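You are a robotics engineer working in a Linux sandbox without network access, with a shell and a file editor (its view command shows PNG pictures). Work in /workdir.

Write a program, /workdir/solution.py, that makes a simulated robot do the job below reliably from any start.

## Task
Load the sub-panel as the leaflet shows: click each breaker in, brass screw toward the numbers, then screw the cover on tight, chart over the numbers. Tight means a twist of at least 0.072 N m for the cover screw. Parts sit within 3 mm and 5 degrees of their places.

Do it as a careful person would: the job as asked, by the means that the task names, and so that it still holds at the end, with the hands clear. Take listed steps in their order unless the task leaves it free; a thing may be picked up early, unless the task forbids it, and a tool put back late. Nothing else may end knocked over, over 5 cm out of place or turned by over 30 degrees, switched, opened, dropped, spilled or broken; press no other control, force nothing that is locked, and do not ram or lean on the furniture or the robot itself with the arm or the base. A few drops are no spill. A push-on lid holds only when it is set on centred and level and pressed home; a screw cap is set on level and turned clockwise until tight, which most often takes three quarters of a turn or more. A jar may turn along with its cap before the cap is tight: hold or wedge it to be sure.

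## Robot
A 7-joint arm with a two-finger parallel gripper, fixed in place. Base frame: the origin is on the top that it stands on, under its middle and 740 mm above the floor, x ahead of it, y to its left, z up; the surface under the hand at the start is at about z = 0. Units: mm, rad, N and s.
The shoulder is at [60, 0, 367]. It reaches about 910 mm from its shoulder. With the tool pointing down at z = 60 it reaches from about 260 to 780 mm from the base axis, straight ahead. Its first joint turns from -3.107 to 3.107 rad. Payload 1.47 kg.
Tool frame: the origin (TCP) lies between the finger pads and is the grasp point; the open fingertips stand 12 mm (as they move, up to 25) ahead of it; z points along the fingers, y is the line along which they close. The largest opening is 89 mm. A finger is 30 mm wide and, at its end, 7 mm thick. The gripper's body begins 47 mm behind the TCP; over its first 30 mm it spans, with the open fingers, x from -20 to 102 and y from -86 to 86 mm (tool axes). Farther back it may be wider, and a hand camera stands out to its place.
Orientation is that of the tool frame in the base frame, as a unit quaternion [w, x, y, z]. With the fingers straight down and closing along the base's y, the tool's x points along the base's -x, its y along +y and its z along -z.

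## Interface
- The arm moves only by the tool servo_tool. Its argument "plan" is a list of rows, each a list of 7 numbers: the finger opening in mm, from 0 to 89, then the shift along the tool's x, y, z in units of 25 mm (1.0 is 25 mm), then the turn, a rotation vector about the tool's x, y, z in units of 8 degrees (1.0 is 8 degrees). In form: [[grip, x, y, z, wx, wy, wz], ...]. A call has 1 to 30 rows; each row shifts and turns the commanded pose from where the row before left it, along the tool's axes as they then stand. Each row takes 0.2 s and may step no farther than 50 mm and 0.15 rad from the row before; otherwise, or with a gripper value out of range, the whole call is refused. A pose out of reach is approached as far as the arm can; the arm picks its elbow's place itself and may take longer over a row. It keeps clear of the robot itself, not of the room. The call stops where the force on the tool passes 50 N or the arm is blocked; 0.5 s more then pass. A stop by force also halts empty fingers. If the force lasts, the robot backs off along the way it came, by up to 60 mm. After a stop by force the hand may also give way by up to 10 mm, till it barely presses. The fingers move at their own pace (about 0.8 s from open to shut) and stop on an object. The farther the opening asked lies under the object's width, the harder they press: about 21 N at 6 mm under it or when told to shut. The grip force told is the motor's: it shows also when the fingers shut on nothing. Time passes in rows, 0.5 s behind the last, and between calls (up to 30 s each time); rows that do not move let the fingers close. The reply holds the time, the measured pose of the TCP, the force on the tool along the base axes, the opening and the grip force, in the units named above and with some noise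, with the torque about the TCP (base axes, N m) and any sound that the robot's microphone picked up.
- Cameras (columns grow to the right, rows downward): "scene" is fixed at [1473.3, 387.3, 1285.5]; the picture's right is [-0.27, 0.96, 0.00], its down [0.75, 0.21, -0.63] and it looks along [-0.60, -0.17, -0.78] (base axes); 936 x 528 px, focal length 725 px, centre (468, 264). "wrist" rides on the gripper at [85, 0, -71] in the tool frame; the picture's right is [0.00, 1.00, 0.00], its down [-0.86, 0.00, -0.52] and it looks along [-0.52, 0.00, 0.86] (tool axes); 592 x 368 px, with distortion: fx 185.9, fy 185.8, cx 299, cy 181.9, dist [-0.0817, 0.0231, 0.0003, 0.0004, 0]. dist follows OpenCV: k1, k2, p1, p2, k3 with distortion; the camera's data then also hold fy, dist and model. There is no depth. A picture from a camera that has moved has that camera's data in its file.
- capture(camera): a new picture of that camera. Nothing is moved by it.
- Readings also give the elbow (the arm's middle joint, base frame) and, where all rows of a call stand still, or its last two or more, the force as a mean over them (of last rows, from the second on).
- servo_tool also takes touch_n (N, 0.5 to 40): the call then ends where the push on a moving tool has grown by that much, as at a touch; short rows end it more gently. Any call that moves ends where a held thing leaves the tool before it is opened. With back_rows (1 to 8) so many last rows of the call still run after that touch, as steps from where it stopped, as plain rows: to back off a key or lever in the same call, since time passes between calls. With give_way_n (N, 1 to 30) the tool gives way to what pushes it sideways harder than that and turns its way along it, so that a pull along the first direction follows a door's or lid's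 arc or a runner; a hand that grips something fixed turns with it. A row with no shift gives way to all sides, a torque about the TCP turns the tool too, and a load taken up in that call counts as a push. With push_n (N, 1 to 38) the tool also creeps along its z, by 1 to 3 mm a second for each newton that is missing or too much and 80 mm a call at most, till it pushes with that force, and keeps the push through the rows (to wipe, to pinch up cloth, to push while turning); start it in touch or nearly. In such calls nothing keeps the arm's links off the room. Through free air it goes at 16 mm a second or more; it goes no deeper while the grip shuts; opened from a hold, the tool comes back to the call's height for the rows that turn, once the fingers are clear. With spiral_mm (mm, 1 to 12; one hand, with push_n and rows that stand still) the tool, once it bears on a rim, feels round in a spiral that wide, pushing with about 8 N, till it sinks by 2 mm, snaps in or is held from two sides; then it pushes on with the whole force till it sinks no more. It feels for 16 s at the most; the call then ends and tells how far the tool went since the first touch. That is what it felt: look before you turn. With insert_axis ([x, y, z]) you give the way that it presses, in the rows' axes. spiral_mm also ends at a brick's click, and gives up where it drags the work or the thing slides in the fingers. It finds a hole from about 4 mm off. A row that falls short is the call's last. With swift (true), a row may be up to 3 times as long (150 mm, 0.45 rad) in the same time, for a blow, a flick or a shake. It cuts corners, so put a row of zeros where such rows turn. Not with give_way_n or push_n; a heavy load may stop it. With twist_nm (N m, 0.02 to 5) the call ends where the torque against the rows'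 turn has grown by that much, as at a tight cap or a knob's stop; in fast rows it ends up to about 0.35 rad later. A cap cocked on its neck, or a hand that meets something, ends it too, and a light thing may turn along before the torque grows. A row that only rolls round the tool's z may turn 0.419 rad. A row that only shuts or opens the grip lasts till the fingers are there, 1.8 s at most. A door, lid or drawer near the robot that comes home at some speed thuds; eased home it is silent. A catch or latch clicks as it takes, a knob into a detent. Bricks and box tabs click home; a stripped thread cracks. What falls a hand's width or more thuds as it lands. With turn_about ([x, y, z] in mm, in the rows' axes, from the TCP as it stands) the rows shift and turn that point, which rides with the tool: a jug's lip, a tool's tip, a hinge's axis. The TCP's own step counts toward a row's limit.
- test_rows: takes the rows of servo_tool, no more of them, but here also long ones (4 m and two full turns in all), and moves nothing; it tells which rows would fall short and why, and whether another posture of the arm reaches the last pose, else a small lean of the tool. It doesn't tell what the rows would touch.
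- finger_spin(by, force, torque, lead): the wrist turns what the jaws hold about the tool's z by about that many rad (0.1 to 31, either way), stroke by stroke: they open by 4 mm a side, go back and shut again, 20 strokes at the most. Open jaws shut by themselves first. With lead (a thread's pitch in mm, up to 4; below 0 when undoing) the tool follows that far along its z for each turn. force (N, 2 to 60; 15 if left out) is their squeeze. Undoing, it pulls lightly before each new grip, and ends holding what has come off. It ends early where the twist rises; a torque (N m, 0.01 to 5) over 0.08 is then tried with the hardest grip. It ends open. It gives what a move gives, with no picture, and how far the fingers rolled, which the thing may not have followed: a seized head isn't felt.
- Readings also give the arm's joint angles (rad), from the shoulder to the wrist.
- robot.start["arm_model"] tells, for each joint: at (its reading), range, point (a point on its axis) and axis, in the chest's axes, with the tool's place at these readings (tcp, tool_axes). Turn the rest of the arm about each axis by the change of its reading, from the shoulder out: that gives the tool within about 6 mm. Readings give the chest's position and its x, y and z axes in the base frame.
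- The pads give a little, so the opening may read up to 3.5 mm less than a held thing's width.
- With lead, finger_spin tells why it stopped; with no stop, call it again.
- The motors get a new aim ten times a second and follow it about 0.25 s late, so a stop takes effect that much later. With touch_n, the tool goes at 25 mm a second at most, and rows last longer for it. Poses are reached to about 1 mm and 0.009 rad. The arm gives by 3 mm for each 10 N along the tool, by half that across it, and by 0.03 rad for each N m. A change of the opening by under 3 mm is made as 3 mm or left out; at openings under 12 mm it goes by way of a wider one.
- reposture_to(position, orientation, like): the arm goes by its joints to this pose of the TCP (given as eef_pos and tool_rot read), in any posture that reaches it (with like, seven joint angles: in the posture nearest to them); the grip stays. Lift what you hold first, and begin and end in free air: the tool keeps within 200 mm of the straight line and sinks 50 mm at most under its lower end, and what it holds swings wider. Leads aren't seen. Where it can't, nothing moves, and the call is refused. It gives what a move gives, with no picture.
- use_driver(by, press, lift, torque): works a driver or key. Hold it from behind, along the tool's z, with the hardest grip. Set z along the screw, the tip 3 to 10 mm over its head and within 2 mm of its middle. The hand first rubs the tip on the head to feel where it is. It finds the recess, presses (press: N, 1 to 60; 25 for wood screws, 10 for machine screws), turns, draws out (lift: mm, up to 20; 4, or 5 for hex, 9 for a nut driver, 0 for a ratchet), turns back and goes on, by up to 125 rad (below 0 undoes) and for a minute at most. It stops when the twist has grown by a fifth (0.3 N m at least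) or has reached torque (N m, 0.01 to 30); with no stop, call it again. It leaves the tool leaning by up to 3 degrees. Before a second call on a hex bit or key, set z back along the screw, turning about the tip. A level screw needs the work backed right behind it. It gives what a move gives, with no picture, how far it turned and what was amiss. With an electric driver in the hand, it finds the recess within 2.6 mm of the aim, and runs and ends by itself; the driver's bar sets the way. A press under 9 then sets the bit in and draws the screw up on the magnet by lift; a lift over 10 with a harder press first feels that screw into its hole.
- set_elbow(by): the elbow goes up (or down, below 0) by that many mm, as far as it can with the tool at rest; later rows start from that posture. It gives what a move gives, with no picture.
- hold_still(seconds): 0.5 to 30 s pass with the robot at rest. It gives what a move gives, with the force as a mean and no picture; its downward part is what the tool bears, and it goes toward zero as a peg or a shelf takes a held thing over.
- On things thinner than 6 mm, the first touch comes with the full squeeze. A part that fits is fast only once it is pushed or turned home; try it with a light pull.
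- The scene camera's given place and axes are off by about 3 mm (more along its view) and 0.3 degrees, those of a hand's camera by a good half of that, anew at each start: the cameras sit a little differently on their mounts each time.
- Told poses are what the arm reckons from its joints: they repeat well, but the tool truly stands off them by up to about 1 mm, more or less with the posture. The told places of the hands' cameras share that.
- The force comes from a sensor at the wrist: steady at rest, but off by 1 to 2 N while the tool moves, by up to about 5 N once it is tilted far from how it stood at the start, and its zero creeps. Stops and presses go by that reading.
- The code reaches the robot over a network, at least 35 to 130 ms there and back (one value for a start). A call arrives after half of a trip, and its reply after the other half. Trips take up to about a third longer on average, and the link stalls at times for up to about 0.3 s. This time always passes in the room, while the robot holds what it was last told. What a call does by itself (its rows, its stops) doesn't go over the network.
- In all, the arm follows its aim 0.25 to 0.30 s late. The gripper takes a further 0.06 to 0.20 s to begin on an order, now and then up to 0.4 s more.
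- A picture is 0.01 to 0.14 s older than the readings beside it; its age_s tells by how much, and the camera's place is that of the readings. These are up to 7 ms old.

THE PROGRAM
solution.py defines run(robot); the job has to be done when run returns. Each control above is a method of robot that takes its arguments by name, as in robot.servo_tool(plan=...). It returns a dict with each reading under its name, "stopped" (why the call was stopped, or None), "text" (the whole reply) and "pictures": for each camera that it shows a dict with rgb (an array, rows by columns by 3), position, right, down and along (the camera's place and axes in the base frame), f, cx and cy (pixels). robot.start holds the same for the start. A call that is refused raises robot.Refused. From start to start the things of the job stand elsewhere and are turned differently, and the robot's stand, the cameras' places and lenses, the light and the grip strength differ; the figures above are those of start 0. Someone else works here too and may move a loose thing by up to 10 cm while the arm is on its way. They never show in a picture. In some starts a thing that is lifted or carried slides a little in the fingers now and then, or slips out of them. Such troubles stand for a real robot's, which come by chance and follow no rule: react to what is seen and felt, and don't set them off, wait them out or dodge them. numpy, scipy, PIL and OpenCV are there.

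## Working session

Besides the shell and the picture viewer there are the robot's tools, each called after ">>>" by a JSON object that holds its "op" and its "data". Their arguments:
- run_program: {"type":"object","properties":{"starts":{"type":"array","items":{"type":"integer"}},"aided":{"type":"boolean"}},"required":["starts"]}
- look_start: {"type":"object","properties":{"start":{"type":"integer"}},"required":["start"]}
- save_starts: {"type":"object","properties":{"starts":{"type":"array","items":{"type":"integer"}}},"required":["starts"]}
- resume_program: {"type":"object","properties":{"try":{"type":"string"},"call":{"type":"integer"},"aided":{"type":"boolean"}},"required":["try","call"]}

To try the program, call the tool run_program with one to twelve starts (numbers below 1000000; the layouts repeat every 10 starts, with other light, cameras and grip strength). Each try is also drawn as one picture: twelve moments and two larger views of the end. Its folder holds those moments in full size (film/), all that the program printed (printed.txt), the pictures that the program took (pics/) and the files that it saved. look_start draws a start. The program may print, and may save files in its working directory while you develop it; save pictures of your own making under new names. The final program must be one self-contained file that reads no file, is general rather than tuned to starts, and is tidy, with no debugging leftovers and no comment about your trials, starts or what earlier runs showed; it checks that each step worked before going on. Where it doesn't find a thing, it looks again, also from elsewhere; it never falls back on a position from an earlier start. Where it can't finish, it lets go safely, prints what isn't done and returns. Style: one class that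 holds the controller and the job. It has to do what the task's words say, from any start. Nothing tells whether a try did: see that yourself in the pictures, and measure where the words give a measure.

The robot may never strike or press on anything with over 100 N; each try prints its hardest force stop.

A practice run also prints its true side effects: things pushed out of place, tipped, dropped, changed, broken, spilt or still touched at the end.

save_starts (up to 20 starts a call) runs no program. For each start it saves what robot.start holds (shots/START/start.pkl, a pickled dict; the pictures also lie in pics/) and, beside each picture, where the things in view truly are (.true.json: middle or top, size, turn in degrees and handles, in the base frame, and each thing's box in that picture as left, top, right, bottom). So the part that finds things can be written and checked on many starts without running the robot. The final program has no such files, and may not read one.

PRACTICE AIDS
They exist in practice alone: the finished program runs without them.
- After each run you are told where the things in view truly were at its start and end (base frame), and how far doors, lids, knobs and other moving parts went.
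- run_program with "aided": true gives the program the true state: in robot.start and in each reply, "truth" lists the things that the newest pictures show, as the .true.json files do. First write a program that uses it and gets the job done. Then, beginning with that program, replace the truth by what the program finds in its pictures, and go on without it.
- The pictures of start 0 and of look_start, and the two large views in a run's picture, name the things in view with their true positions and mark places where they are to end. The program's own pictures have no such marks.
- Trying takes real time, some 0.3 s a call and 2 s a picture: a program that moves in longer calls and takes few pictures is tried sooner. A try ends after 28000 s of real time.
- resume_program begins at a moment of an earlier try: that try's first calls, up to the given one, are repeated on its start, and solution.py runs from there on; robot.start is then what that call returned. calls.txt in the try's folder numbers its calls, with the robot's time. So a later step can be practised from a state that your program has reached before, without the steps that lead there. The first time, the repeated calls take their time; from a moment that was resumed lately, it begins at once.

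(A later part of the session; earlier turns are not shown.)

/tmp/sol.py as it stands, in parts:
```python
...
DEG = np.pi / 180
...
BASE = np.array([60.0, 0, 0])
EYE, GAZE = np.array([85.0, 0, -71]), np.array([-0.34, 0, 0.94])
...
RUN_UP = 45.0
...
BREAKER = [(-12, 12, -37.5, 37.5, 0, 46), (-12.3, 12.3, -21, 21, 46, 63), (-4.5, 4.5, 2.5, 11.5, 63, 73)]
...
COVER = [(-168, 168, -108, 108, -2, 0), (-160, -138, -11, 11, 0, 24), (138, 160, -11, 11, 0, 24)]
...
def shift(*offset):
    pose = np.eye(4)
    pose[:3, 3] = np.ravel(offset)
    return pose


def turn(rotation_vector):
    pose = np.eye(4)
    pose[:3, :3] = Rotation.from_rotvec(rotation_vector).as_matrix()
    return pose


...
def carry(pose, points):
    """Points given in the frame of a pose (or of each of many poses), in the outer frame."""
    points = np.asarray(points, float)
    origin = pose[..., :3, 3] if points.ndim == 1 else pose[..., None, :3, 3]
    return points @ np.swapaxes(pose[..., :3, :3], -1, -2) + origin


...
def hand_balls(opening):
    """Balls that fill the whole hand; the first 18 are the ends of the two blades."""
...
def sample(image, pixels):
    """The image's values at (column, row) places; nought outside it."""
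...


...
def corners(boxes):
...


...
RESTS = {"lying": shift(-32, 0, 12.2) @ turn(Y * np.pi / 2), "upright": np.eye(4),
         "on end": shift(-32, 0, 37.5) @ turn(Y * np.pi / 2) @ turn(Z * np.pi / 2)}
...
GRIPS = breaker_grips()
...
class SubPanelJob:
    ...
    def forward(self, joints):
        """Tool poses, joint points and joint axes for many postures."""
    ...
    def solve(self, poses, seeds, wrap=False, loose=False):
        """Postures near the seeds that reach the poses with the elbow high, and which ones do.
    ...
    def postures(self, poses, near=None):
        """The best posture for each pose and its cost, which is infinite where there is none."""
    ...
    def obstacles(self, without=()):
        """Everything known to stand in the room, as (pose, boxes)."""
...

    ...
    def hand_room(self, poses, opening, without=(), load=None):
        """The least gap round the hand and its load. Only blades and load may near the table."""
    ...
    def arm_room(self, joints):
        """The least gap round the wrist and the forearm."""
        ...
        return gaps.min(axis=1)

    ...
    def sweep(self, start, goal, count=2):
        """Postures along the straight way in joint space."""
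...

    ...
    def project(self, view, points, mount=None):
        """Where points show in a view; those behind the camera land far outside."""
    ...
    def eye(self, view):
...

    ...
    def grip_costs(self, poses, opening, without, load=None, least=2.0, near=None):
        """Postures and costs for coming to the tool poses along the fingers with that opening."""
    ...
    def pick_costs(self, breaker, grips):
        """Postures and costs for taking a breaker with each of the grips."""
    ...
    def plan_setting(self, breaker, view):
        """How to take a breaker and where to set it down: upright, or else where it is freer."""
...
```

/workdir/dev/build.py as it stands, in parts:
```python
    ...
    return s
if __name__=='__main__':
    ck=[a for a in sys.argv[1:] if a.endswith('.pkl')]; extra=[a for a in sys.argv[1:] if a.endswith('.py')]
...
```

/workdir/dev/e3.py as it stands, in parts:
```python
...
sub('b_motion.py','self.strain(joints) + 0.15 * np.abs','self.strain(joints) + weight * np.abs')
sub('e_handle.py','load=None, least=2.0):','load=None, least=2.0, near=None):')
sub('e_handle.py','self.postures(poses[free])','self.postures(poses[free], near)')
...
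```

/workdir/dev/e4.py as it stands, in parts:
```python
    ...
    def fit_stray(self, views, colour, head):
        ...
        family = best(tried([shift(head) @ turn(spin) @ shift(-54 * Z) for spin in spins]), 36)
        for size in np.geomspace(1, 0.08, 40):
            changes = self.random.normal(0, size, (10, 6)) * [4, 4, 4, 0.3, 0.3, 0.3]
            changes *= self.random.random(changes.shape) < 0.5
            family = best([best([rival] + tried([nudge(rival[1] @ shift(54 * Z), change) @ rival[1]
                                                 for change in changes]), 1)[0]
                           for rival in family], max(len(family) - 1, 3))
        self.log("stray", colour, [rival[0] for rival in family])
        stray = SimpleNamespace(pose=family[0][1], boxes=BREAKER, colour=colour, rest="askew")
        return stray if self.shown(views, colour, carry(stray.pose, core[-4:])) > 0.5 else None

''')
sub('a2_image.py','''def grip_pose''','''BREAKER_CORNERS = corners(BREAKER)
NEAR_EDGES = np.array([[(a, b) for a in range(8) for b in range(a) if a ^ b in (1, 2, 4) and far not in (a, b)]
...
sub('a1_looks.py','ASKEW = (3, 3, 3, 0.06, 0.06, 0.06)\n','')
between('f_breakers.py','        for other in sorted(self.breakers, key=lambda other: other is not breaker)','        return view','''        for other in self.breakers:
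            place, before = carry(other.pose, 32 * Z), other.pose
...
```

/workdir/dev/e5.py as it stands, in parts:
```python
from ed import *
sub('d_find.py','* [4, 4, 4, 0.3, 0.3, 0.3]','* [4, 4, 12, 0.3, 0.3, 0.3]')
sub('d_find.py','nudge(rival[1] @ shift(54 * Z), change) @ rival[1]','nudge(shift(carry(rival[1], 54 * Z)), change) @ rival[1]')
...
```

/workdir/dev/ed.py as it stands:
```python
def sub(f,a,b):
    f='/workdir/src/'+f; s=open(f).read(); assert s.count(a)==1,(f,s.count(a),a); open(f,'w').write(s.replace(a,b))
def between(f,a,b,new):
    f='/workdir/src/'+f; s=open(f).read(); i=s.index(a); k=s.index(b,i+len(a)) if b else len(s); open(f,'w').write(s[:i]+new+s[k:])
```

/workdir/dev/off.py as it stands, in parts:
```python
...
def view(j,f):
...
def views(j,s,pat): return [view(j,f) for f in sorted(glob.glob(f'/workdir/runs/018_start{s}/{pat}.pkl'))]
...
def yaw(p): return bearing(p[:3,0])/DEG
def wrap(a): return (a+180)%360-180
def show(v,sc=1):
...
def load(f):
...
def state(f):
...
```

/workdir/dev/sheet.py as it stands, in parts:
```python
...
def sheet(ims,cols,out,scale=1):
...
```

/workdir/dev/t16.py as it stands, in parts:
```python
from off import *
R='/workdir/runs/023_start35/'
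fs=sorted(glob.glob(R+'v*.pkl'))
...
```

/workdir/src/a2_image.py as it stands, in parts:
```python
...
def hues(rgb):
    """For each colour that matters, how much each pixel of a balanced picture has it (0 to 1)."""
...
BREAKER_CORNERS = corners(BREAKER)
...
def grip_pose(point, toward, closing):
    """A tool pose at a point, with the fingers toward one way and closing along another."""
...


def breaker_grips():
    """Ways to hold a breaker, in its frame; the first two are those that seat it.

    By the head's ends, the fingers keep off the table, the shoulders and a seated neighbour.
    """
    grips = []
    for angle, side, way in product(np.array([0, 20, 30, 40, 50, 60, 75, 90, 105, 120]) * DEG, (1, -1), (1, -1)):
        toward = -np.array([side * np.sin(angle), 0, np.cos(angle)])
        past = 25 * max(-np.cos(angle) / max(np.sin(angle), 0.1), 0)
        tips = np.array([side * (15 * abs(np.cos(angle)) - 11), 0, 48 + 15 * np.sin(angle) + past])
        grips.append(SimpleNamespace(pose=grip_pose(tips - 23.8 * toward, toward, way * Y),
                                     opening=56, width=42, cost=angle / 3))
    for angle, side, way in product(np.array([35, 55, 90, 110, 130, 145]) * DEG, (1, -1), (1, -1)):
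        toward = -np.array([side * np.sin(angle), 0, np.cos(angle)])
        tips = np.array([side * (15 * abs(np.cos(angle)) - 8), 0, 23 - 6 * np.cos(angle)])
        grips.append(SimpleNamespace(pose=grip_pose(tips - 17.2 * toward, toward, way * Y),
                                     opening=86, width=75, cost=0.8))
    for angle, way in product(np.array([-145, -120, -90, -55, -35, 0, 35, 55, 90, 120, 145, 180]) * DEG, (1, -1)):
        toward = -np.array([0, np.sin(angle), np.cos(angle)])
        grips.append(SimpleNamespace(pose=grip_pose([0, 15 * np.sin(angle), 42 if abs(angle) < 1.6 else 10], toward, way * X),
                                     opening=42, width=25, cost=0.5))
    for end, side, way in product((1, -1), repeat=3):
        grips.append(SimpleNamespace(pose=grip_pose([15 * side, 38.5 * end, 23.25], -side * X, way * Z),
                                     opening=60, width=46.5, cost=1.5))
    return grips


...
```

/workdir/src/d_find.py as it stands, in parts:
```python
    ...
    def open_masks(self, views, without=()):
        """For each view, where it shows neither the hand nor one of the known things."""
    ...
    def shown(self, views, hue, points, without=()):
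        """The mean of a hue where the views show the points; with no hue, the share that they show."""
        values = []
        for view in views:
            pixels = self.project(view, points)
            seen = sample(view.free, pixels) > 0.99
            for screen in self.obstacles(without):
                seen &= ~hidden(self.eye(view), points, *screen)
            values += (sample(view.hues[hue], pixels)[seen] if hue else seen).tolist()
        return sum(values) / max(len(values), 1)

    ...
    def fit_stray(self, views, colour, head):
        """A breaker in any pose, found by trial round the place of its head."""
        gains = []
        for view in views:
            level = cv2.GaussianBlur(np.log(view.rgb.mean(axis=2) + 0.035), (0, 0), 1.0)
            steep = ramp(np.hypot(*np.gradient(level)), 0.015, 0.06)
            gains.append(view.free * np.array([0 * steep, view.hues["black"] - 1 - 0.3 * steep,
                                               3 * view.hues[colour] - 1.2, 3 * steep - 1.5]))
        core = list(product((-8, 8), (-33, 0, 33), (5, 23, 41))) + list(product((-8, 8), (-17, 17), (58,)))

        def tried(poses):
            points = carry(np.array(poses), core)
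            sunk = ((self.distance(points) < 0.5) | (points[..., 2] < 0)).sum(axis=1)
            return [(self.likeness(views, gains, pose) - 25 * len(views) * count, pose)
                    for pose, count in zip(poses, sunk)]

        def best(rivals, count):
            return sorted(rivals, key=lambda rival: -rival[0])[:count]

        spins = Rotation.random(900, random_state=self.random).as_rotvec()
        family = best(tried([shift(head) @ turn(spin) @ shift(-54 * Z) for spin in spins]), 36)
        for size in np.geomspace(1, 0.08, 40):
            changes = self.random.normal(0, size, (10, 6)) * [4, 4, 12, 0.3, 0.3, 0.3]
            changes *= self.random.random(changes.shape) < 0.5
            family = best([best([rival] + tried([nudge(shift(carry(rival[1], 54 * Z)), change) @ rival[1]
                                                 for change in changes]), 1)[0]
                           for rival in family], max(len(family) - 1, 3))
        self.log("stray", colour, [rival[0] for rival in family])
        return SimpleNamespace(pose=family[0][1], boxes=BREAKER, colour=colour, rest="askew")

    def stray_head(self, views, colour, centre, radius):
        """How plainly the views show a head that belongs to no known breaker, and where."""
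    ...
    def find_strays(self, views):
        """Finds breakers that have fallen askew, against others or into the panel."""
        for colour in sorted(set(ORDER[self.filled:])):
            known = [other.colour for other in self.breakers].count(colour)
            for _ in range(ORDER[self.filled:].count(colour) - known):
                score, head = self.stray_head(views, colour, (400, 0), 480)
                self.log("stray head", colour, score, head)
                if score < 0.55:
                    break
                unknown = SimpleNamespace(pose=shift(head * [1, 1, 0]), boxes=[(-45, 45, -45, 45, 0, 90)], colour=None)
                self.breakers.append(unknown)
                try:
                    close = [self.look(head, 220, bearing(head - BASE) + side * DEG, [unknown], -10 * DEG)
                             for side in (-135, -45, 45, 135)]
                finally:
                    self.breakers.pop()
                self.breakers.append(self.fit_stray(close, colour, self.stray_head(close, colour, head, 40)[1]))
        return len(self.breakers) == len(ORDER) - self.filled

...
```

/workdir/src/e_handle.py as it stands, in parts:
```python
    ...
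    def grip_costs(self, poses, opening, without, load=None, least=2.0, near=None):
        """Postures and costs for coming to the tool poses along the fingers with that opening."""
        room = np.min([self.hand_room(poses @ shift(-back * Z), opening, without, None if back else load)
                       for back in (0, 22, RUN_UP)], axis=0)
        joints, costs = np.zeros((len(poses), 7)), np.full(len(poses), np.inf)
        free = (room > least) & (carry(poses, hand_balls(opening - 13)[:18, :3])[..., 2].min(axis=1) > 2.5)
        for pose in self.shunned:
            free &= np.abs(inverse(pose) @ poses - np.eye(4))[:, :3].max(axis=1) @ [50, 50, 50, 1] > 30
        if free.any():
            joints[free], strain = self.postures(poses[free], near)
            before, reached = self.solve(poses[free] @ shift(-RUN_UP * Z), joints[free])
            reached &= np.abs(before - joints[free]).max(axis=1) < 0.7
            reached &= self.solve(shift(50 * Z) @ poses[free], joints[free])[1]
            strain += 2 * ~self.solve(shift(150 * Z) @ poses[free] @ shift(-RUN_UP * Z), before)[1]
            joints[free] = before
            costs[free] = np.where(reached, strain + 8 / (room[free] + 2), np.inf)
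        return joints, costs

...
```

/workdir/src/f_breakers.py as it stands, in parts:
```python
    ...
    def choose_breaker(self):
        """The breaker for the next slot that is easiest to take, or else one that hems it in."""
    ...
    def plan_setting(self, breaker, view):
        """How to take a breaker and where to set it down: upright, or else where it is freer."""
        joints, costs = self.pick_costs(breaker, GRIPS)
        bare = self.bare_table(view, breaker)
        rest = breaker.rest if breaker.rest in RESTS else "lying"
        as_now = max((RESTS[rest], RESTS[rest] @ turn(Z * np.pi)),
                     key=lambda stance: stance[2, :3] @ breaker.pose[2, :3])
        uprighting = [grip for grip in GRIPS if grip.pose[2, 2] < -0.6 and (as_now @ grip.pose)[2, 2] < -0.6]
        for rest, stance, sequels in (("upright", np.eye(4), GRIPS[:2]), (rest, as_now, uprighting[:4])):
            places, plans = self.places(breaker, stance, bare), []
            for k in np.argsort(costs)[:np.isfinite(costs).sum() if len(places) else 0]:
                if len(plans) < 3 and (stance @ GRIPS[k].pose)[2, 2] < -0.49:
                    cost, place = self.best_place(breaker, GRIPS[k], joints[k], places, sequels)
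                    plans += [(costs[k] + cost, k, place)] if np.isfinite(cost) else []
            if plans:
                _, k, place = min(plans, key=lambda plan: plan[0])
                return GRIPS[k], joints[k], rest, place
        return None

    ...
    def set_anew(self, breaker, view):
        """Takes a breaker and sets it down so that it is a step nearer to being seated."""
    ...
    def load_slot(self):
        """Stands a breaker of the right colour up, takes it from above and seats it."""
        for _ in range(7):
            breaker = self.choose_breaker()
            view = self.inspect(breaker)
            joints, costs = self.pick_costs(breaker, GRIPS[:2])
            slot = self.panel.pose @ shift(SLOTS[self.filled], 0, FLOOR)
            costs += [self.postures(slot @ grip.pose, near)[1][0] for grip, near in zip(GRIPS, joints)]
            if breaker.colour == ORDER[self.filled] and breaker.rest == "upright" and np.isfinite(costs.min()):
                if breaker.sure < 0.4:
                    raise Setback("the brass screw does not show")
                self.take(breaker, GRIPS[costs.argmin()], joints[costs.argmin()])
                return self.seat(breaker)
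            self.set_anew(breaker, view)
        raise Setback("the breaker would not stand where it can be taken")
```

View /workdir/v/a.png

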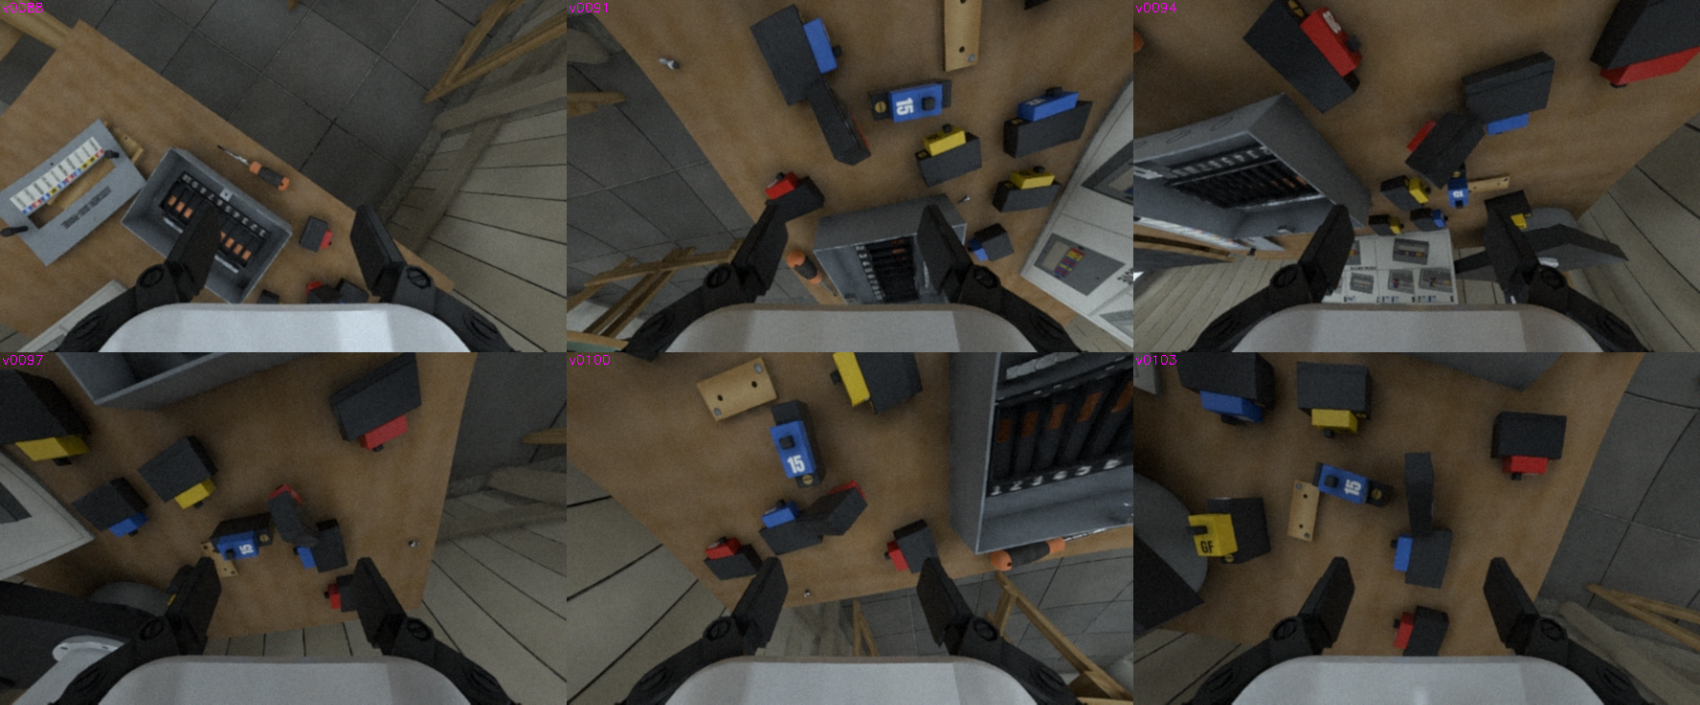

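```bash
cd /workdir/dev; cat > t17.py <<'EOF'
from off import *
for s,n,col,ang,w in ((43,423,'blue',55,75),(44,424,'red',55,75),(47,378,'red',50,42),(42,282,'yellow',60,42)):
    j,v=load(f'/workdir/runs/024_start{s}/v{n:04d}.pkl'); j.log=lambda *a:None
    c=[b for b in j.breakers if b.colour==col]; b=min(c,key=lambda b:np.linalg.norm(carry(b.pose,32*Z)-carry(v.tool,EYE+GAZE*190)))
    g,q,rest,place=j.plan_setting(b,v); j.grip=g.opening
    goal=b.pose@g.pose@shift(-RUN_UP*Z)
    print(s,b.pose[:3,3],'from',j.pose[:3,3],j.joints,'to',goal[:3,3],q)
    rises=np.array([0.0, 40, 80, 130, 190, 260, 340]); ends=[]
    for pose,seed in ((j.pose,j.joints),(goal,q)):
        raised=np.array([shift(Z*r)@pose for r in rises]); f,re=j.solve(raised,np.tile(seed,(7,1))); print(re.astype(int),j.hand_room(raised,j.grip)); ends.append(f)
    for k in (2,4):
        way=j.sweep(ends[0][k],ends[1][k]); t=j.forward(way)[0]
        print(k,carry(t,hand_balls(j.grip)[:,:3])[...,2].min(), j.hand_room(t,j.grip).min(), j.arm_room(way).min())
EOF
python3 t17.py
```

```text
43 [ 355.88 -236.88   12.2 ] from [ 379.2 -188.6  106.3] [-0.44  0.28  0.02  2.41 -0.44  0.71  2.57] to [ 312.5  -202.69   63.75] [-0.92  0.73  0.22  2.98  0.08 -1.16  2.95]
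[1 1 1 1 1 1 1] [ 73.62 110.78 149.37 195.56 236.57 236.57 243.24]
[1 1 0 0 0 0 0] [ 26.06  50.87  50.87  50.87  57.13  96.39 101.11]
2 44.19294074050322 28.85912995122922 25.648478578199942
4 234.79089253532712 62.0493737134904 118.14571665358946
44 [ 390.32 -184.39   12.2 ] from [ 408.7 -145.1  106.7] [-0.26  0.31 -0.03  2.36 -0.36  0.76  2.62] to [ 338.84 -164.37   63.75] [-0.71  0.7   0.01  2.97 -0.2  -1.12  2.95]
[1 1 1 1 1 1 1] [ 76.71 113.3  151.43 194.04 244.59 253.93 258.16]
[1 0 0 0 0 0 0] [ 26.06  54.47  54.47  54.47  60.53  98.89 104.47]
2 88.13551036076899 61.911673107124585 7.256954913921305
4 159.7122905547557 96.22925193504952 7.398885093021697
47 [300.27  48.33  12.2 ] from [309.2  71.7 106.2] [ 0.45  0.04 -0.04  2.75 -0.34  0.66  2.8 ] to [266.72   4.46  63.75] [-0.35  0.12 -0.    3.01  1.86  0.61  0.01]
[1 1 1 1 0 0 0] [ 42.95  62.95  82.95 107.95 137.95 139.94 143.96]
[1 0 0 0 0 0 0] [26.06 30.2  30.2  30.2  36.48 54.21 63.08]
2 115.72261232191195 60.09603098232762 26.782114647615202
4 157.75711801733252 86.16586116688191 24.966395748454232
42 [ 357.12 -186.3    12.2 ] from [ 380.4 -139.3  105.6] [-0.24  0.24 -0.05  2.47 -0.38  0.71  2.64] to [ 280.97 -128.86   68.28] [-0.69  0.11  0.16  2.93 -2.95  0.42 -0.08]
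[1 1 1 1 1 1 1] [ 27.85  60.15  98.09 147.02 206.4  226.03 236.91]
[1 1 1 0 0 0 0] [14.37 14.37 14.37 14.37 32.87 47.62 48.94]
2 126.53952402041588 14.364617735065963 38.95762518240112
4 218.97951897133356 63.49325535389005 118.12477453764615
```

```bash
cd /workdir/dev; ls ../runs/024_start46/ck* | tail -3; cat > t18.py <<'EOF'
from off import *
j=state(sorted(glob.glob('/workdir/runs/024_start46/ck_*.pkl'),key=lambda f:int(f.split('_')[-1][:-4]))[-1])
b=j.breakers[0]; print(b.pose, b.rest)
for k,g in enumerate(GRIPS):
    p=(b.pose@g.pose)[None]
    if p[0,2,2]>0.05: continue
    room=[j.hand_room(p@shift(-back*Z),g.opening,[b])[0] for back in (0,22,45)]
    low=carry(p,hand_balls(g.opening-13)[:18,:3])[...,2].min()
    q,c=j.postures(p)
    if low>2.5 and min(room)>-12: print(k,g.width,p[0,:3,2],p[0,:3,0],np.round(room),round(low,1),c, j.grip_costs(p,g.opening,[b])[1], q[0] if np.isfinite(c[0]) else '')
EOF
python3 t18.py
```

```text
../runs/024_start46/ck_429.pkl
../runs/024_start46/ck_471.pkl
../runs/024_start46/ck_516.pkl
[[ -0.     1.     0.09 213.99]
 [ -0.    -0.09   1.   -83.97]
 [  1.     0.     0.    12.2 ]
 [  0.     0.     0.     1.  ]] lying
17 42 [-0.06 -0.64 -0.77] [-0.07 -0.76  0.64] [4. 4. 4.] 6.0 [2.4] [inf] [ 0.33  0.41  0.12  2.84 -1.19  0.69 -2.95]
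21 42 [-0.04 -0.5  -0.87] [-0.08 -0.86  0.5 ] [ 8.  9. 18.] 5.9 [2.63] [inf] [ 0.25  0.32 -0.    2.92 -1.4   0.5  -2.95]
24 42 [-0.02 -0.26 -0.97] [ 0.08  0.96 -0.26] [ 2.  8. 17.] 5.3 [2.65] [inf] [-0.13  0.29 -0.    2.93 -1.91  0.28  0.3 ]
25 42 [-0.02 -0.26 -0.97] [-0.08 -0.96  0.26] [ 6.  8. 21.] 5.3 [3.53] [inf] [-0.13  0.29 -0.    2.93 -1.9   0.28 -2.84]
28 42 [ 0.  0. -1.] [0.09 1.   0.  ] [ 4.  6. 18.] 4.6 [4.49] [inf] [ 1.42  0.63 -0.88  2.98  2.06  0.54 -2.95]
29 42 [ 0.  0. -1.] [-0.09 -1.   -0.  ] [ 4.  6. 18.] 4.6 [4.13] [inf] [-1.53  0.55  0.79  2.96 -2.08  0.44  2.95]
32 42 [ 0.02  0.26 -0.97] [0.08 0.96 0.26] [ 3.  4. 16.] 5.3 [2.68] [inf] [-0.1   0.29  0.    2.93  1.86  0.27  2.83]
33 42 [ 0.02  0.26 -0.97] [-0.08 -0.96 -0.26] [ 3.  4. 16.] 5.3 [2.63] [inf] [-0.1   0.29  0.    2.93  1.86  0.27 -0.31]
36 42 [ 0.04  0.5  -0.87] [0.08 0.86 0.5 ] [ 2.  1. 11.] 5.9 [1.95] [inf] [-0.45  0.32  0.    2.92  1.38  0.5   2.95]
37 42 [ 0.04  0.5  -0.87] [-0.08 -0.86 -0.5 ] [ 2.  1. 11.] 5.9 [1.5] [inf] [-0.45  0.32  0.    2.92  1.38  0.5  -0.19]
44 75 [-0.05 -0.57 -0.82] [ 0.07  0.82 -0.57] [-5. -4.  0.] 8.6 [1.34] [inf] [ 0.14  0.37 -0.    2.91 -1.55  0.59  0.25]
45 75 [-0.05 -0.57 -0.82] [-0.07 -0.82  0.57] [-5. -4.  5.] 8.6 [2.39] [inf] [ 0.14  0.37 -0.    2.91 -1.55  0.59 -2.9 ]
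48 75 [ 0.  0. -1.] [0.09 1.   0.  ] [-9. -1.  5.] 7.2 [4.55] [inf] [-0.12  0.42 -0.04  2.76  2.69  0.04  1.95]
49 75 [ 0.  0. -1.] [-0.09 -1.   -0.  ] [-9. -1.  5.] 7.2 [4.44] [inf] [-1.34  0.45  0.5   2.89 -2.17  0.25  2.95]
52 75 [ 0.03  0.34 -0.94] [0.08 0.94 0.34] [-12.  -4.   1.] 8.2 [2.27] [inf] [-0.45  0.31  0.    2.91  1.43  0.33  2.91]
53 75 [ 0.03  0.34 -0.94] [-0.08 -0.94 -0.34] [-12.  -4.   1.] 8.2 [1.96] [inf] [-0.45  0.31  0.    2.91  1.43  0.33 -0.23]
60 75 [ 0.07  0.82 -0.57] [0.05 0.57 0.82] [-10.  -6.  -4.] 8.8 [2.04] [inf] [-1.18  1.1   0.01  2.1  -2.65 -0.9  -0.03]
88 46.5 [ 0.  0. -1.] [-1.    0.09 -0.  ] [ 5. 18. 26.] 7.2 [3.86] [inf] [-0.    0.4  -0.01  2.74  2.19  0.    1.03]
89 46.5 [ 0.  0. -1.] [ 1.   -0.09  0.  ] [34. 56. 76.] 7.2 [3.95] [inf] [-0.64  0.4   0.01  2.74 -2.19  0.    1.65]
93 46.5 [ 0.  0. -1.] [ 1.   -0.09  0.  ] [-1. -1. -1.] 7.2 [4.15] [inf] [ 0.87  1.62 -0.95  3.04 -0.95 -1.56  1.04]
```

```bash
cd /workdir/dev; cat > /tmp/e.py <<'EOF'
from ed import *
between('a2_image.py','    for end, side, way in product((1, -1), repeat=3):','    return grips','''    for angle, end, side, way in product(np.array([0, 30]) * DEG, *[(1, -1)] * 3):
        toward = -np.array([side * np.cos(angle), end * np.sin(angle), 0])
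        tips = np.array([side * (15 * np.sin(angle) - 8.5), end * (23.5 + 15 * np.cos(angle)), 23.25])
        grips.append(SimpleNamespace(pose=grip_pose(tips - 23.5 * toward, toward, way * Z),
                                     opening=60, width=46.5, cost=1.5 + angle))
''')
sub('e_handle.py','shift(50 * Z) @ poses[free]','shift(35 * Z) @ poses[free]')
sub('e_handle.py','strain += 2 * ~self','strain += 3 * ~self')
sub('d_find.py','''        for view in views:
            level = cv2.GaussianBlur''','''        for view, mask in zip(views, self.open_masks(views)):
            level = cv2.GaussianBlur''')
sub('d_find.py','''np.array([0 * steep, view.hues["black"] - 1 - 0.3 * steep,
                                               3 * view.hues[colour] - 1.2, 3 * steep - 1.5]))''','''np.array([0 * steep, view.hues["black"] * (1 + 0.8 * mask) - 1 - 0.3 * steep,
                                               3 * view.hues[colour] - 1.2, 3 * steep - 1.5]))''')
sub('f_breakers.py','''        for _ in range(7):
            breaker = self.choose_breaker()''','''        for _ in range(9):
            breaker = self.choose_breaker()''')
sub('f_breakers.py','''            self.set_anew(breaker, view)
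''','''            try:
                self.set_anew(breaker, view)
            except Unreachable:
                if self.held:
                    raise
''')
EOF
PYTHONPATH=. python3 /tmp/e.py; python3 t18.py | tail -7; cat t14.py; cat > t19.py <<'EOF'
from off import *
ims=[]
for run,ns,col,head in (('024_start40',(91,94,97,100),'red',(409,-126,15)),('024_start40',(129,132,135,138),'red',(409,-126,15))):
    vs=[load(f'/workdir/runs/{run}/v{n:04d}.pkl') for n in ns]; j=vs[-1][0]; V=[v for _,v in vs]
    j.breakers=[b for b in j.breakers if b.colour]
    h=j.stray_head(V,col,np.array(head,float),40); print(h)
    t=time.time(); b=j.fit_stray(V,col,h[1]); print(carry(b.pose,36*Z),b.pose[:3,2],time.time()-t)
    for v in V:
        im=show(v); p=j.project(v,carry(b.pose,BREAKER_CORNERS)).reshape(3,8,2)
        for k in range(3): cv2.polylines(im,np.int32(p[k][[(a,c) for a in range(8) for c in range(a) if a^c in (1,2,4)],]),False,(0,255,0))
        c=np.int32(p[0].mean(0)); ims.append(cv2.resize(im[max(c[1]-70,0):max(c[1]-70,0)+140,c[0]-70:c[0]+70],None,fx=2,fy=2))
from PIL import Image
Image.fromarray(np.vstack([np.hstack(ims[:4]),np.hstack(ims[4:])])).save('/workdir/v/a.png')
EOF
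python3 t19.py
```

```text
53 75 [ 0.03  0.34 -0.94] [-0.08 -0.94 -0.34] [-12.  -4.   1.] 8.2 [1.96] [inf] [-0.45  0.31  0.    2.91  1.43  0.33 -0.23]
60 75 [ 0.07  0.82 -0.57] [0.05 0.57 0.82] [-10.  -6.  -4.] 8.8 [2.04] [inf] [-1.18  1.1   0.01  2.1  -2.65 -0.9  -0.03]
88 46.5 [ 0.  0. -1.] [-1.    0.09 -0.  ] [ 5. 18. 26.] 7.2 [3.86] [inf] [-0.    0.4  -0.01  2.74  2.19  0.    1.03]
89 46.5 [ 0.  0. -1.] [ 1.   -0.09  0.  ] [34. 56. 76.] 7.2 [3.95] [inf] [-0.64  0.4   0.01  2.74 -2.19  0.    1.65]
93 46.5 [ 0.  0. -1.] [ 1.   -0.09  0.  ] [-1. -1. -1.] 7.2 [4.15] [inf] [ 0.87  1.62 -0.95  3.04 -0.95 -1.56  1.04]
96 46.5 [-0.5   0.04 -0.87] [-0.86  0.08  0.5 ] [32. 51. 71.] 8.5 [1.57] [1.8] [ 0.05  0.41 -0.25  2.65  0.07  0.61  2.95]
97 46.5 [-0.5   0.04 -0.87] [ 0.86 -0.08 -0.5 ] [32. 41. 40.] 8.5 [0.85] [1.08] [-0.25  0.4  -0.01  2.65 -0.14  0.61 -0.03]
from off import *
R='/workdir/runs/022_start38/'
fs=sorted(glob.glob(R+'v*.pkl'))
for a,b in ((85,93),(104,112)):
    L=[load(f) for f in fs if a<int(f[-8:-4])<=b]; j=L[-1][0]; V=[v for _,v in L]
    h=j.stray_head(V,'red',np.array([520,231,71]),40)[1]
    for k in range(3):
        t0=time.time(); s=j.fit_stray(V,'red',h)
        if s: print(carry(s.pose,36.5*Z),s.pose[2,:3],s.pose[:3,2],time.time()-t0)
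ims=[]
for v in V:
    im=draw(j,v,s,[("black", BREAKER[0]), (s.colour, BREAKER[1])],sc=4); p=np.int32(j.project(v,h)*4); ims.append(im[max(p[1]-250,0):p[1]+250,max(p[0]-250,0):p[0]+250])
for v in V:
    im=cv2.resize(np.uint8(v.hues['black']*255),None,fx=4,fy=4); p=np.int32(j.project(v,h)*4); ims.append(im[max(p[1]-250,0):p[1]+250,max(p[0]-250,0):p[0]+250])
sheet(ims,3,'/workdir/v/a.png')
(0.4205761253833771, array([ 409., -123.,   15.]))
0 stray red [5723.49 5681.67 5640.49]
[ 396.9  -144.12   35.02] [ 0.35  0.59 -0.73] 5.69267463684082
(0.42789506912231445, array([ 406., -123.,   15.]))
0 stray red [6313.73 6297.97 6257.62]
[ 397.08 -143.76   34.65] [ 0.36  0.58 -0.73] 5.757929801940918
```

View /workdir/v/a.png

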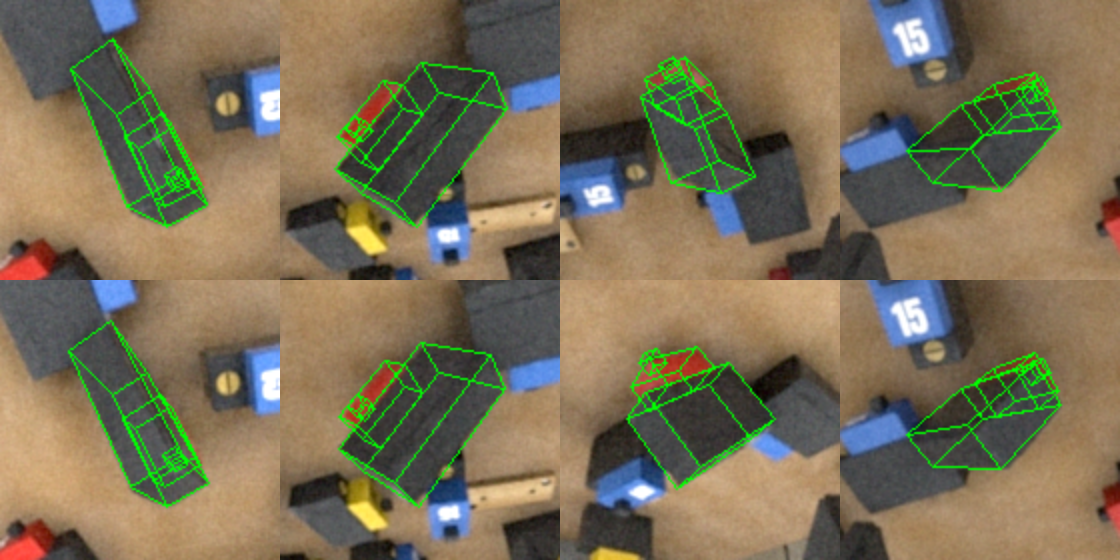

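```bash
cd /workdir/dev; cat > t20.py <<'EOF'
from off import *
R='/workdir/runs/022_start38/'
fs=sorted(glob.glob(R+'v*.pkl'))
for a,b in ((85,93),(104,112)):
    L=[load(f) for f in fs if a<int(f[-8:-4])<=b]; j=L[-1][0]; V=[v for _,v in L]
    if not V: continue
    h=j.stray_head(V,'red',np.array([520,231,71]),40)[1]
    s=j.fit_stray(V,'red',h); print(len(V),carry(s.pose,36.5*Z),s.pose[2,:3],s.pose[:3,2])
vs=[load(f'/workdir/runs/024_start40/v{n:04d}.pkl') for n in (91,94,97,100)]; j=vs[-1][0]; V=[v for _,v in vs]
j.breakers=[b for b in j.breakers if b.colour]; b=j.fit_stray(V,'red',np.array([409,-123,15.])); j.breakers.append(b)
print(j.choose_breaker() is b)
q,c=j.pick_costs(b,GRIPS); print([(k,GRIPS[k].width,round(c[k],1)) for k in np.argsort(c) if np.isfinite(c[k])])
p=j.plan_setting(b,V[0]); print(p and (p[0].width,p[0].pose[:3,2],p[2],p[3][:3,3]))
EOF
python3 t20.py
```

```text
0 stray red [4288.95 4282.23 4264.69]
3 [525.49 217.76  56.81] [-0.77 -0.21  0.6 ] [-0.65  0.47  0.6 ]
0 stray red [4233.38 4222.3  4217.15]
3 [525.04 217.41  56.53] [-0.77 -0.19  0.61] [-0.63  0.47  0.61]
0 stray red [5723.49 5681.67 5640.49]
True
[(np.int64(86), 25, np.float64(2.9)), (np.int64(83), 25, np.float64(3.0)), (np.int64(82), 25, np.float64(3.0)), (np.int64(85), 25, np.float64(3.3)), (np.int64(87), 25, np.float64(3.4)), (np.int64(84), 25, np.float64(3.8)), (np.int64(96), 46.5, np.float64(7.0)), (np.int64(97), 46.5, np.float64(7.4))]
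None
```

```bash
cd /workdir/dev; cat > /tmp/e.py <<'EOF'
from ed import *
between('f_breakers.py','        rest = breaker.rest if','            places, plans =','''        stances = sorted(((rest, RESTS[rest] @ turn(Z * half)) for rest in ("lying", "on end") for half in (0, np.pi)),
                         key=lambda pair: -pair[1][2, :3] @ breaker.pose[2, :3])
        for rest, stance in [("upright", np.eye(4))] + stances:
            sequels = [grip for grip in GRIPS if max(grip.pose[2, 2], (stance @ grip.pose)[2, 2]) < -0.55]
            sequels = sequels[:2 if rest == "upright" else 4]
''')
sub('d_find.py','''        return SimpleNamespace(pose=family[0][1], boxes=BREAKER, colour=colour, rest="askew")
''','''        stray = SimpleNamespace(pose=family[0][1], boxes=BREAKER, colour=colour, rest="askew")
        return [stray] if family[0][0] > 200 * len(views) else []
''')
sub('d_find.py','A breaker in any pose, found by trial round the place of its head.','A list of the breaker in any pose, if one is found by trial round the place of its head.')
sub('d_find.py','self.breakers.append(self.fit_stray(close, colour, self.stray_head(close, colour, head, 40)[1]))','self.breakers += self.fit_stray(close, colour, self.stray_head(close, colour, head, 40)[1])')
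sub('d_find.py','if score < 0.55:','if score < 0.25:')
EOF
PYTHONPATH=. python3 /tmp/e.py; sed -i "s/np.array(\[409,-123,15.\]));/np.array([409,-123,15.]))[0];/; s/^for a,b in .*/for a,b in ():/" t20.py; time python3 t20.py; sed -n 1,60p e3.py | head -5; ls ../runs/024_start4[12347]/ck* | awk -F'[_/.]' '{print}' | sort -t_ -k2,2 -k3,3n | awk -F/ '{a[$3]=$4} END{for(k in a) print k,a[k]}'
```

```text
0 stray red [5723.49 5681.67 5640.49]
True
[(np.int64(86), 25, np.float64(2.9)), (np.int64(83), 25, np.float64(3.0)), (np.int64(82), 25, np.float64(3.0)), (np.int64(85), 25, np.float64(3.3)), (np.int64(87), 25, np.float64(3.4)), (np.int64(84), 25, np.float64(3.8)), (np.int64(96), 46.5, np.float64(7.0)), (np.int64(97), 46.5, np.float64(7.4))]
(25, array([-0.  , -0.87,  0.5 ]), 'on end', array([ 407.78, -102.48,   37.5 ]))
from ed import *
between('b_motion.py','    def sweep','    def route','''    def sweep(self, start, goal, count=2):
        """Postures along the straight way in joint space."""
        return np.linspace(start, goal, max(int(np.abs(goal - start).max() / 0.05) + 2, count))

024_start41 ck_510.pkl
024_start42 ck_509.pkl
024_start43 ck_494.pkl
024_start44 ck_597.pkl
024_start47 ck_487.pkl
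real	0m7.566s
user	0m7.623s
sys	0m0.088s
```

```bash
cd /workdir/dev; cat > plan2.py <<'EOF'
from off import *
CK={1:'024_start41',2:'024_start42',3:'024_start43',4:'024_start44',5:'023_start35',6:'024_start46',7:'024_start47',8:'023_start38',9:'023_start39',0:'024_start40'}
def last(L): return sorted(glob.glob(f'/workdir/runs/{CK[L]}/ck_*.pkl'),key=lambda f:int(f.split('_')[-1][:-4]))[-1]
def plan(j,extra=(),title=''):
    im=np.full((520,440,3),255,np.uint8)
    P=lambda p:np.int32(np.stack([260-p[...,1]*0.37,440-p[...,0]*0.37],-1))
    for r in (714,787,831): cv2.circle(im,tuple(P(BASE).tolist()),int(r*.37),(220,220,220))
    def box(pose,b,c): cv2.polylines(im,[cv2.convexHull(P(carry(pose,corners(b))))],True,c)
    for pose,boxes in j.obstacles():
        for b in boxes[:6]: box(pose,b,(0,0,0))
    box(j.panel.pose,(-120,120,-70,-60,0,0),(255,0,0)); box(j.cover.pose,(-120,120,-70,-60,0,0),(255,0,0))
    for pose,c in extra: box(pose,COVER[0],c); box(pose,(-120,120,-70,-60,0,0),c)
    cv2.putText(im,title,(5,20),0,.6,(0,0,255)); return im
if __name__=='__main__':
    ims=[]
    for L in range(10):
        j=state(last(L)); j.breakers=[]; ims.append(plan(j,title=str(L))[20:480,20:400]); print(L,last(L)[14:],j.cover.pose[:3,3],j.cover.pose[2,:2]/DEG,wrap(yaw(j.cover.pose)-yaw(j.panel.pose)))
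    sheet(ims,5,'/workdir/v/a.png')
EOF
python3 plan2.py
```

```text
0 024_start40/ck_33.pkl [743.35 436.01  18.64] [ 0.07 -0.44] 74.20642370274331
1 024_start41/ck_510.pkl [740.84 465.18  19.72] [0.03 0.17] 109.43460685535103
2 024_start42/ck_509.pkl [ 894.89 -138.7    13.34] [-1.09 -5.12] -161.0303251146307
3 024_start43/ck_494.pkl [813.66 270.76  18.42] [0.02 0.07] -103.42012918444671
4 024_start44/ck_597.pkl [754.55 477.76  19.25] [-0.19 -0.14] -0.22216515528438663
5 023_start35/ck_729.pkl [748.57 327.06  18.41] [-0.02  0.05] -90.98694308448324
6 024_start46/ck_516.pkl [791.19 364.32  18.99] [0.13 0.13] 109.86905517843144
7 024_start47/ck_487.pkl [831.98 234.16  17.12] [0.05 0.24] 88.30861772777905
8 023_start38/ck_531.pkl [815.5  368.08  15.82] [ 2.22 -5.07] -24.843392275283378
9 023_start39/ck_647.pkl [793.32 377.88  16.48] [2.28 3.62] 77.56681250810499
```

View /workdir/v/a.png

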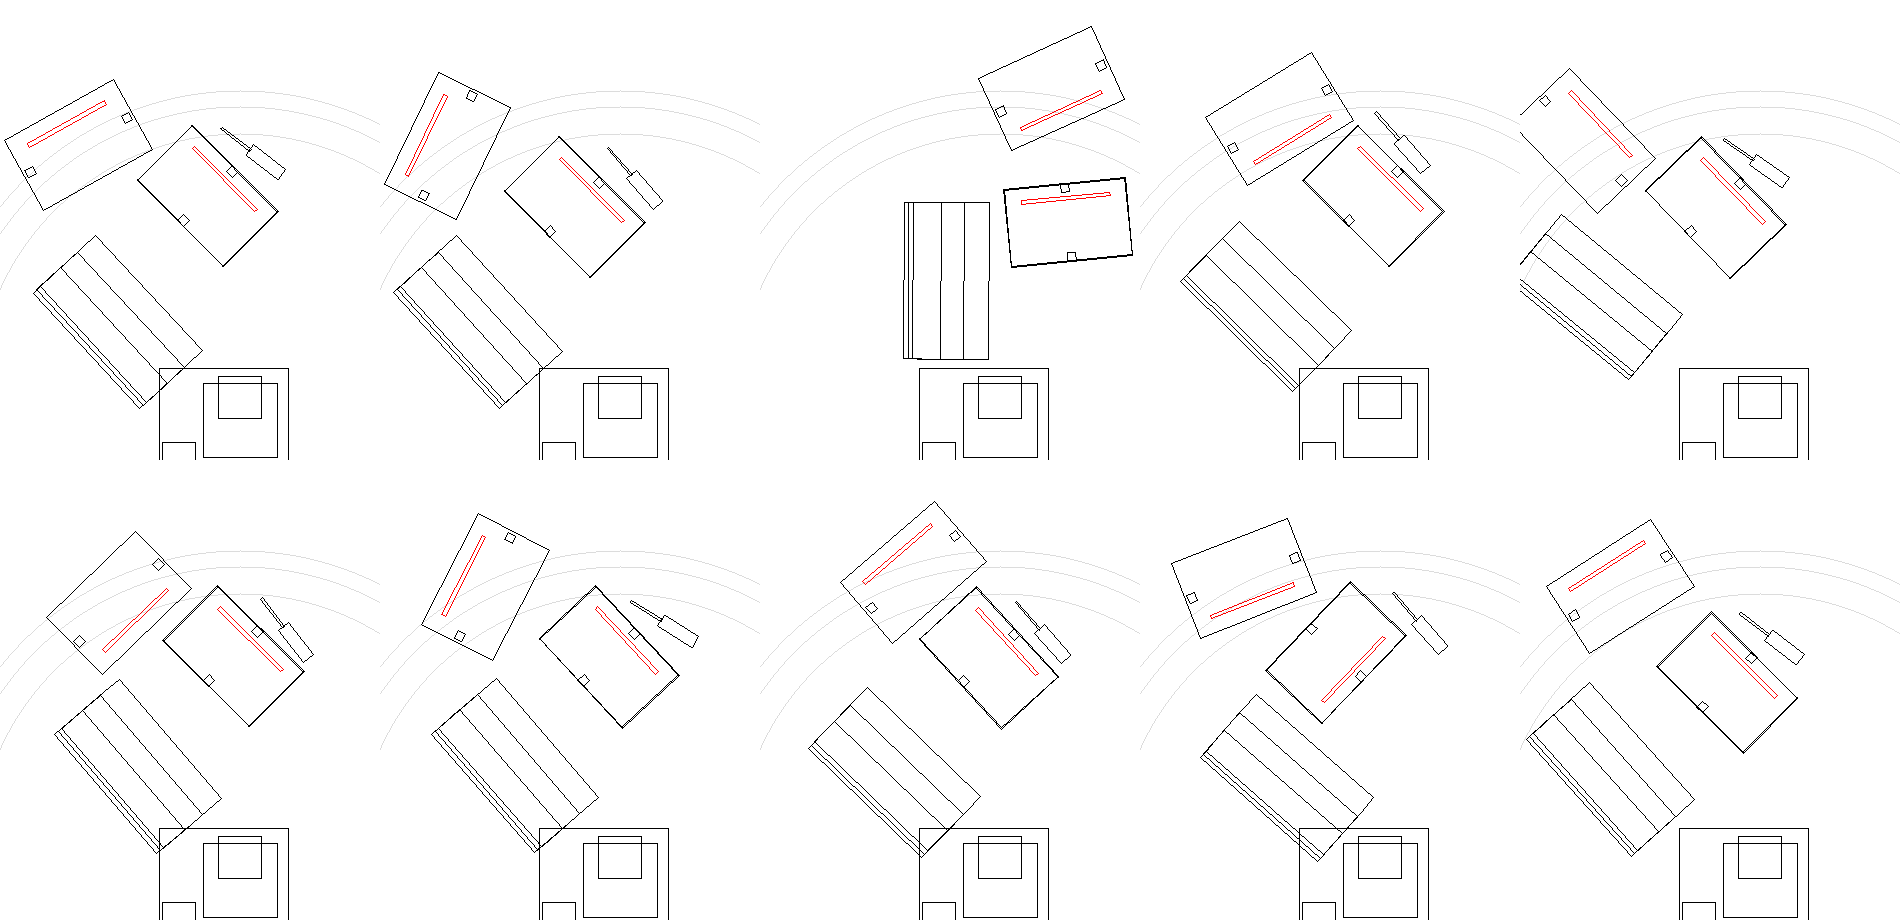

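```bash
cd /workdir/dev; cat > t21.py <<'EOF'
from plan2 import *
ims=[]
for L in range(10):
    j=state(last(L)); c=j.cover.pose.copy(); j.mount=np.eye(4); j.whites=[]
    V=views(j,20+L,'cov*')+views(j,20+L,'sv[345]')
    line=np.arange(-280,281,1.5); G=np.dstack([c[0,3]-line[:,None]+0*line, c[1,3]-line+0*line[:,None], np.full((len(line),)*2,12.)])
    s=0;w=1e-9
    for v in V:
        p=j.project(v,G); r=j.eye(v)-G; q=(r**2).sum(2); k=sample(v.free,p)*(r[...,2]**2/q**2*1e5)**3
        s=s+k[...,None]*sample(v.rgb,p); w=w+k
    im=np.uint8(np.clip(s/w[...,None]*0.9,0,1)**0.8*255); cv2.putText(im,str(L),(5,20),0,.7,(255,255,0),2); ims.append(im)
sheet(ims,5,'/workdir/v/a.png')
EOF
python3 t21.py
```

```text
(no output)
```

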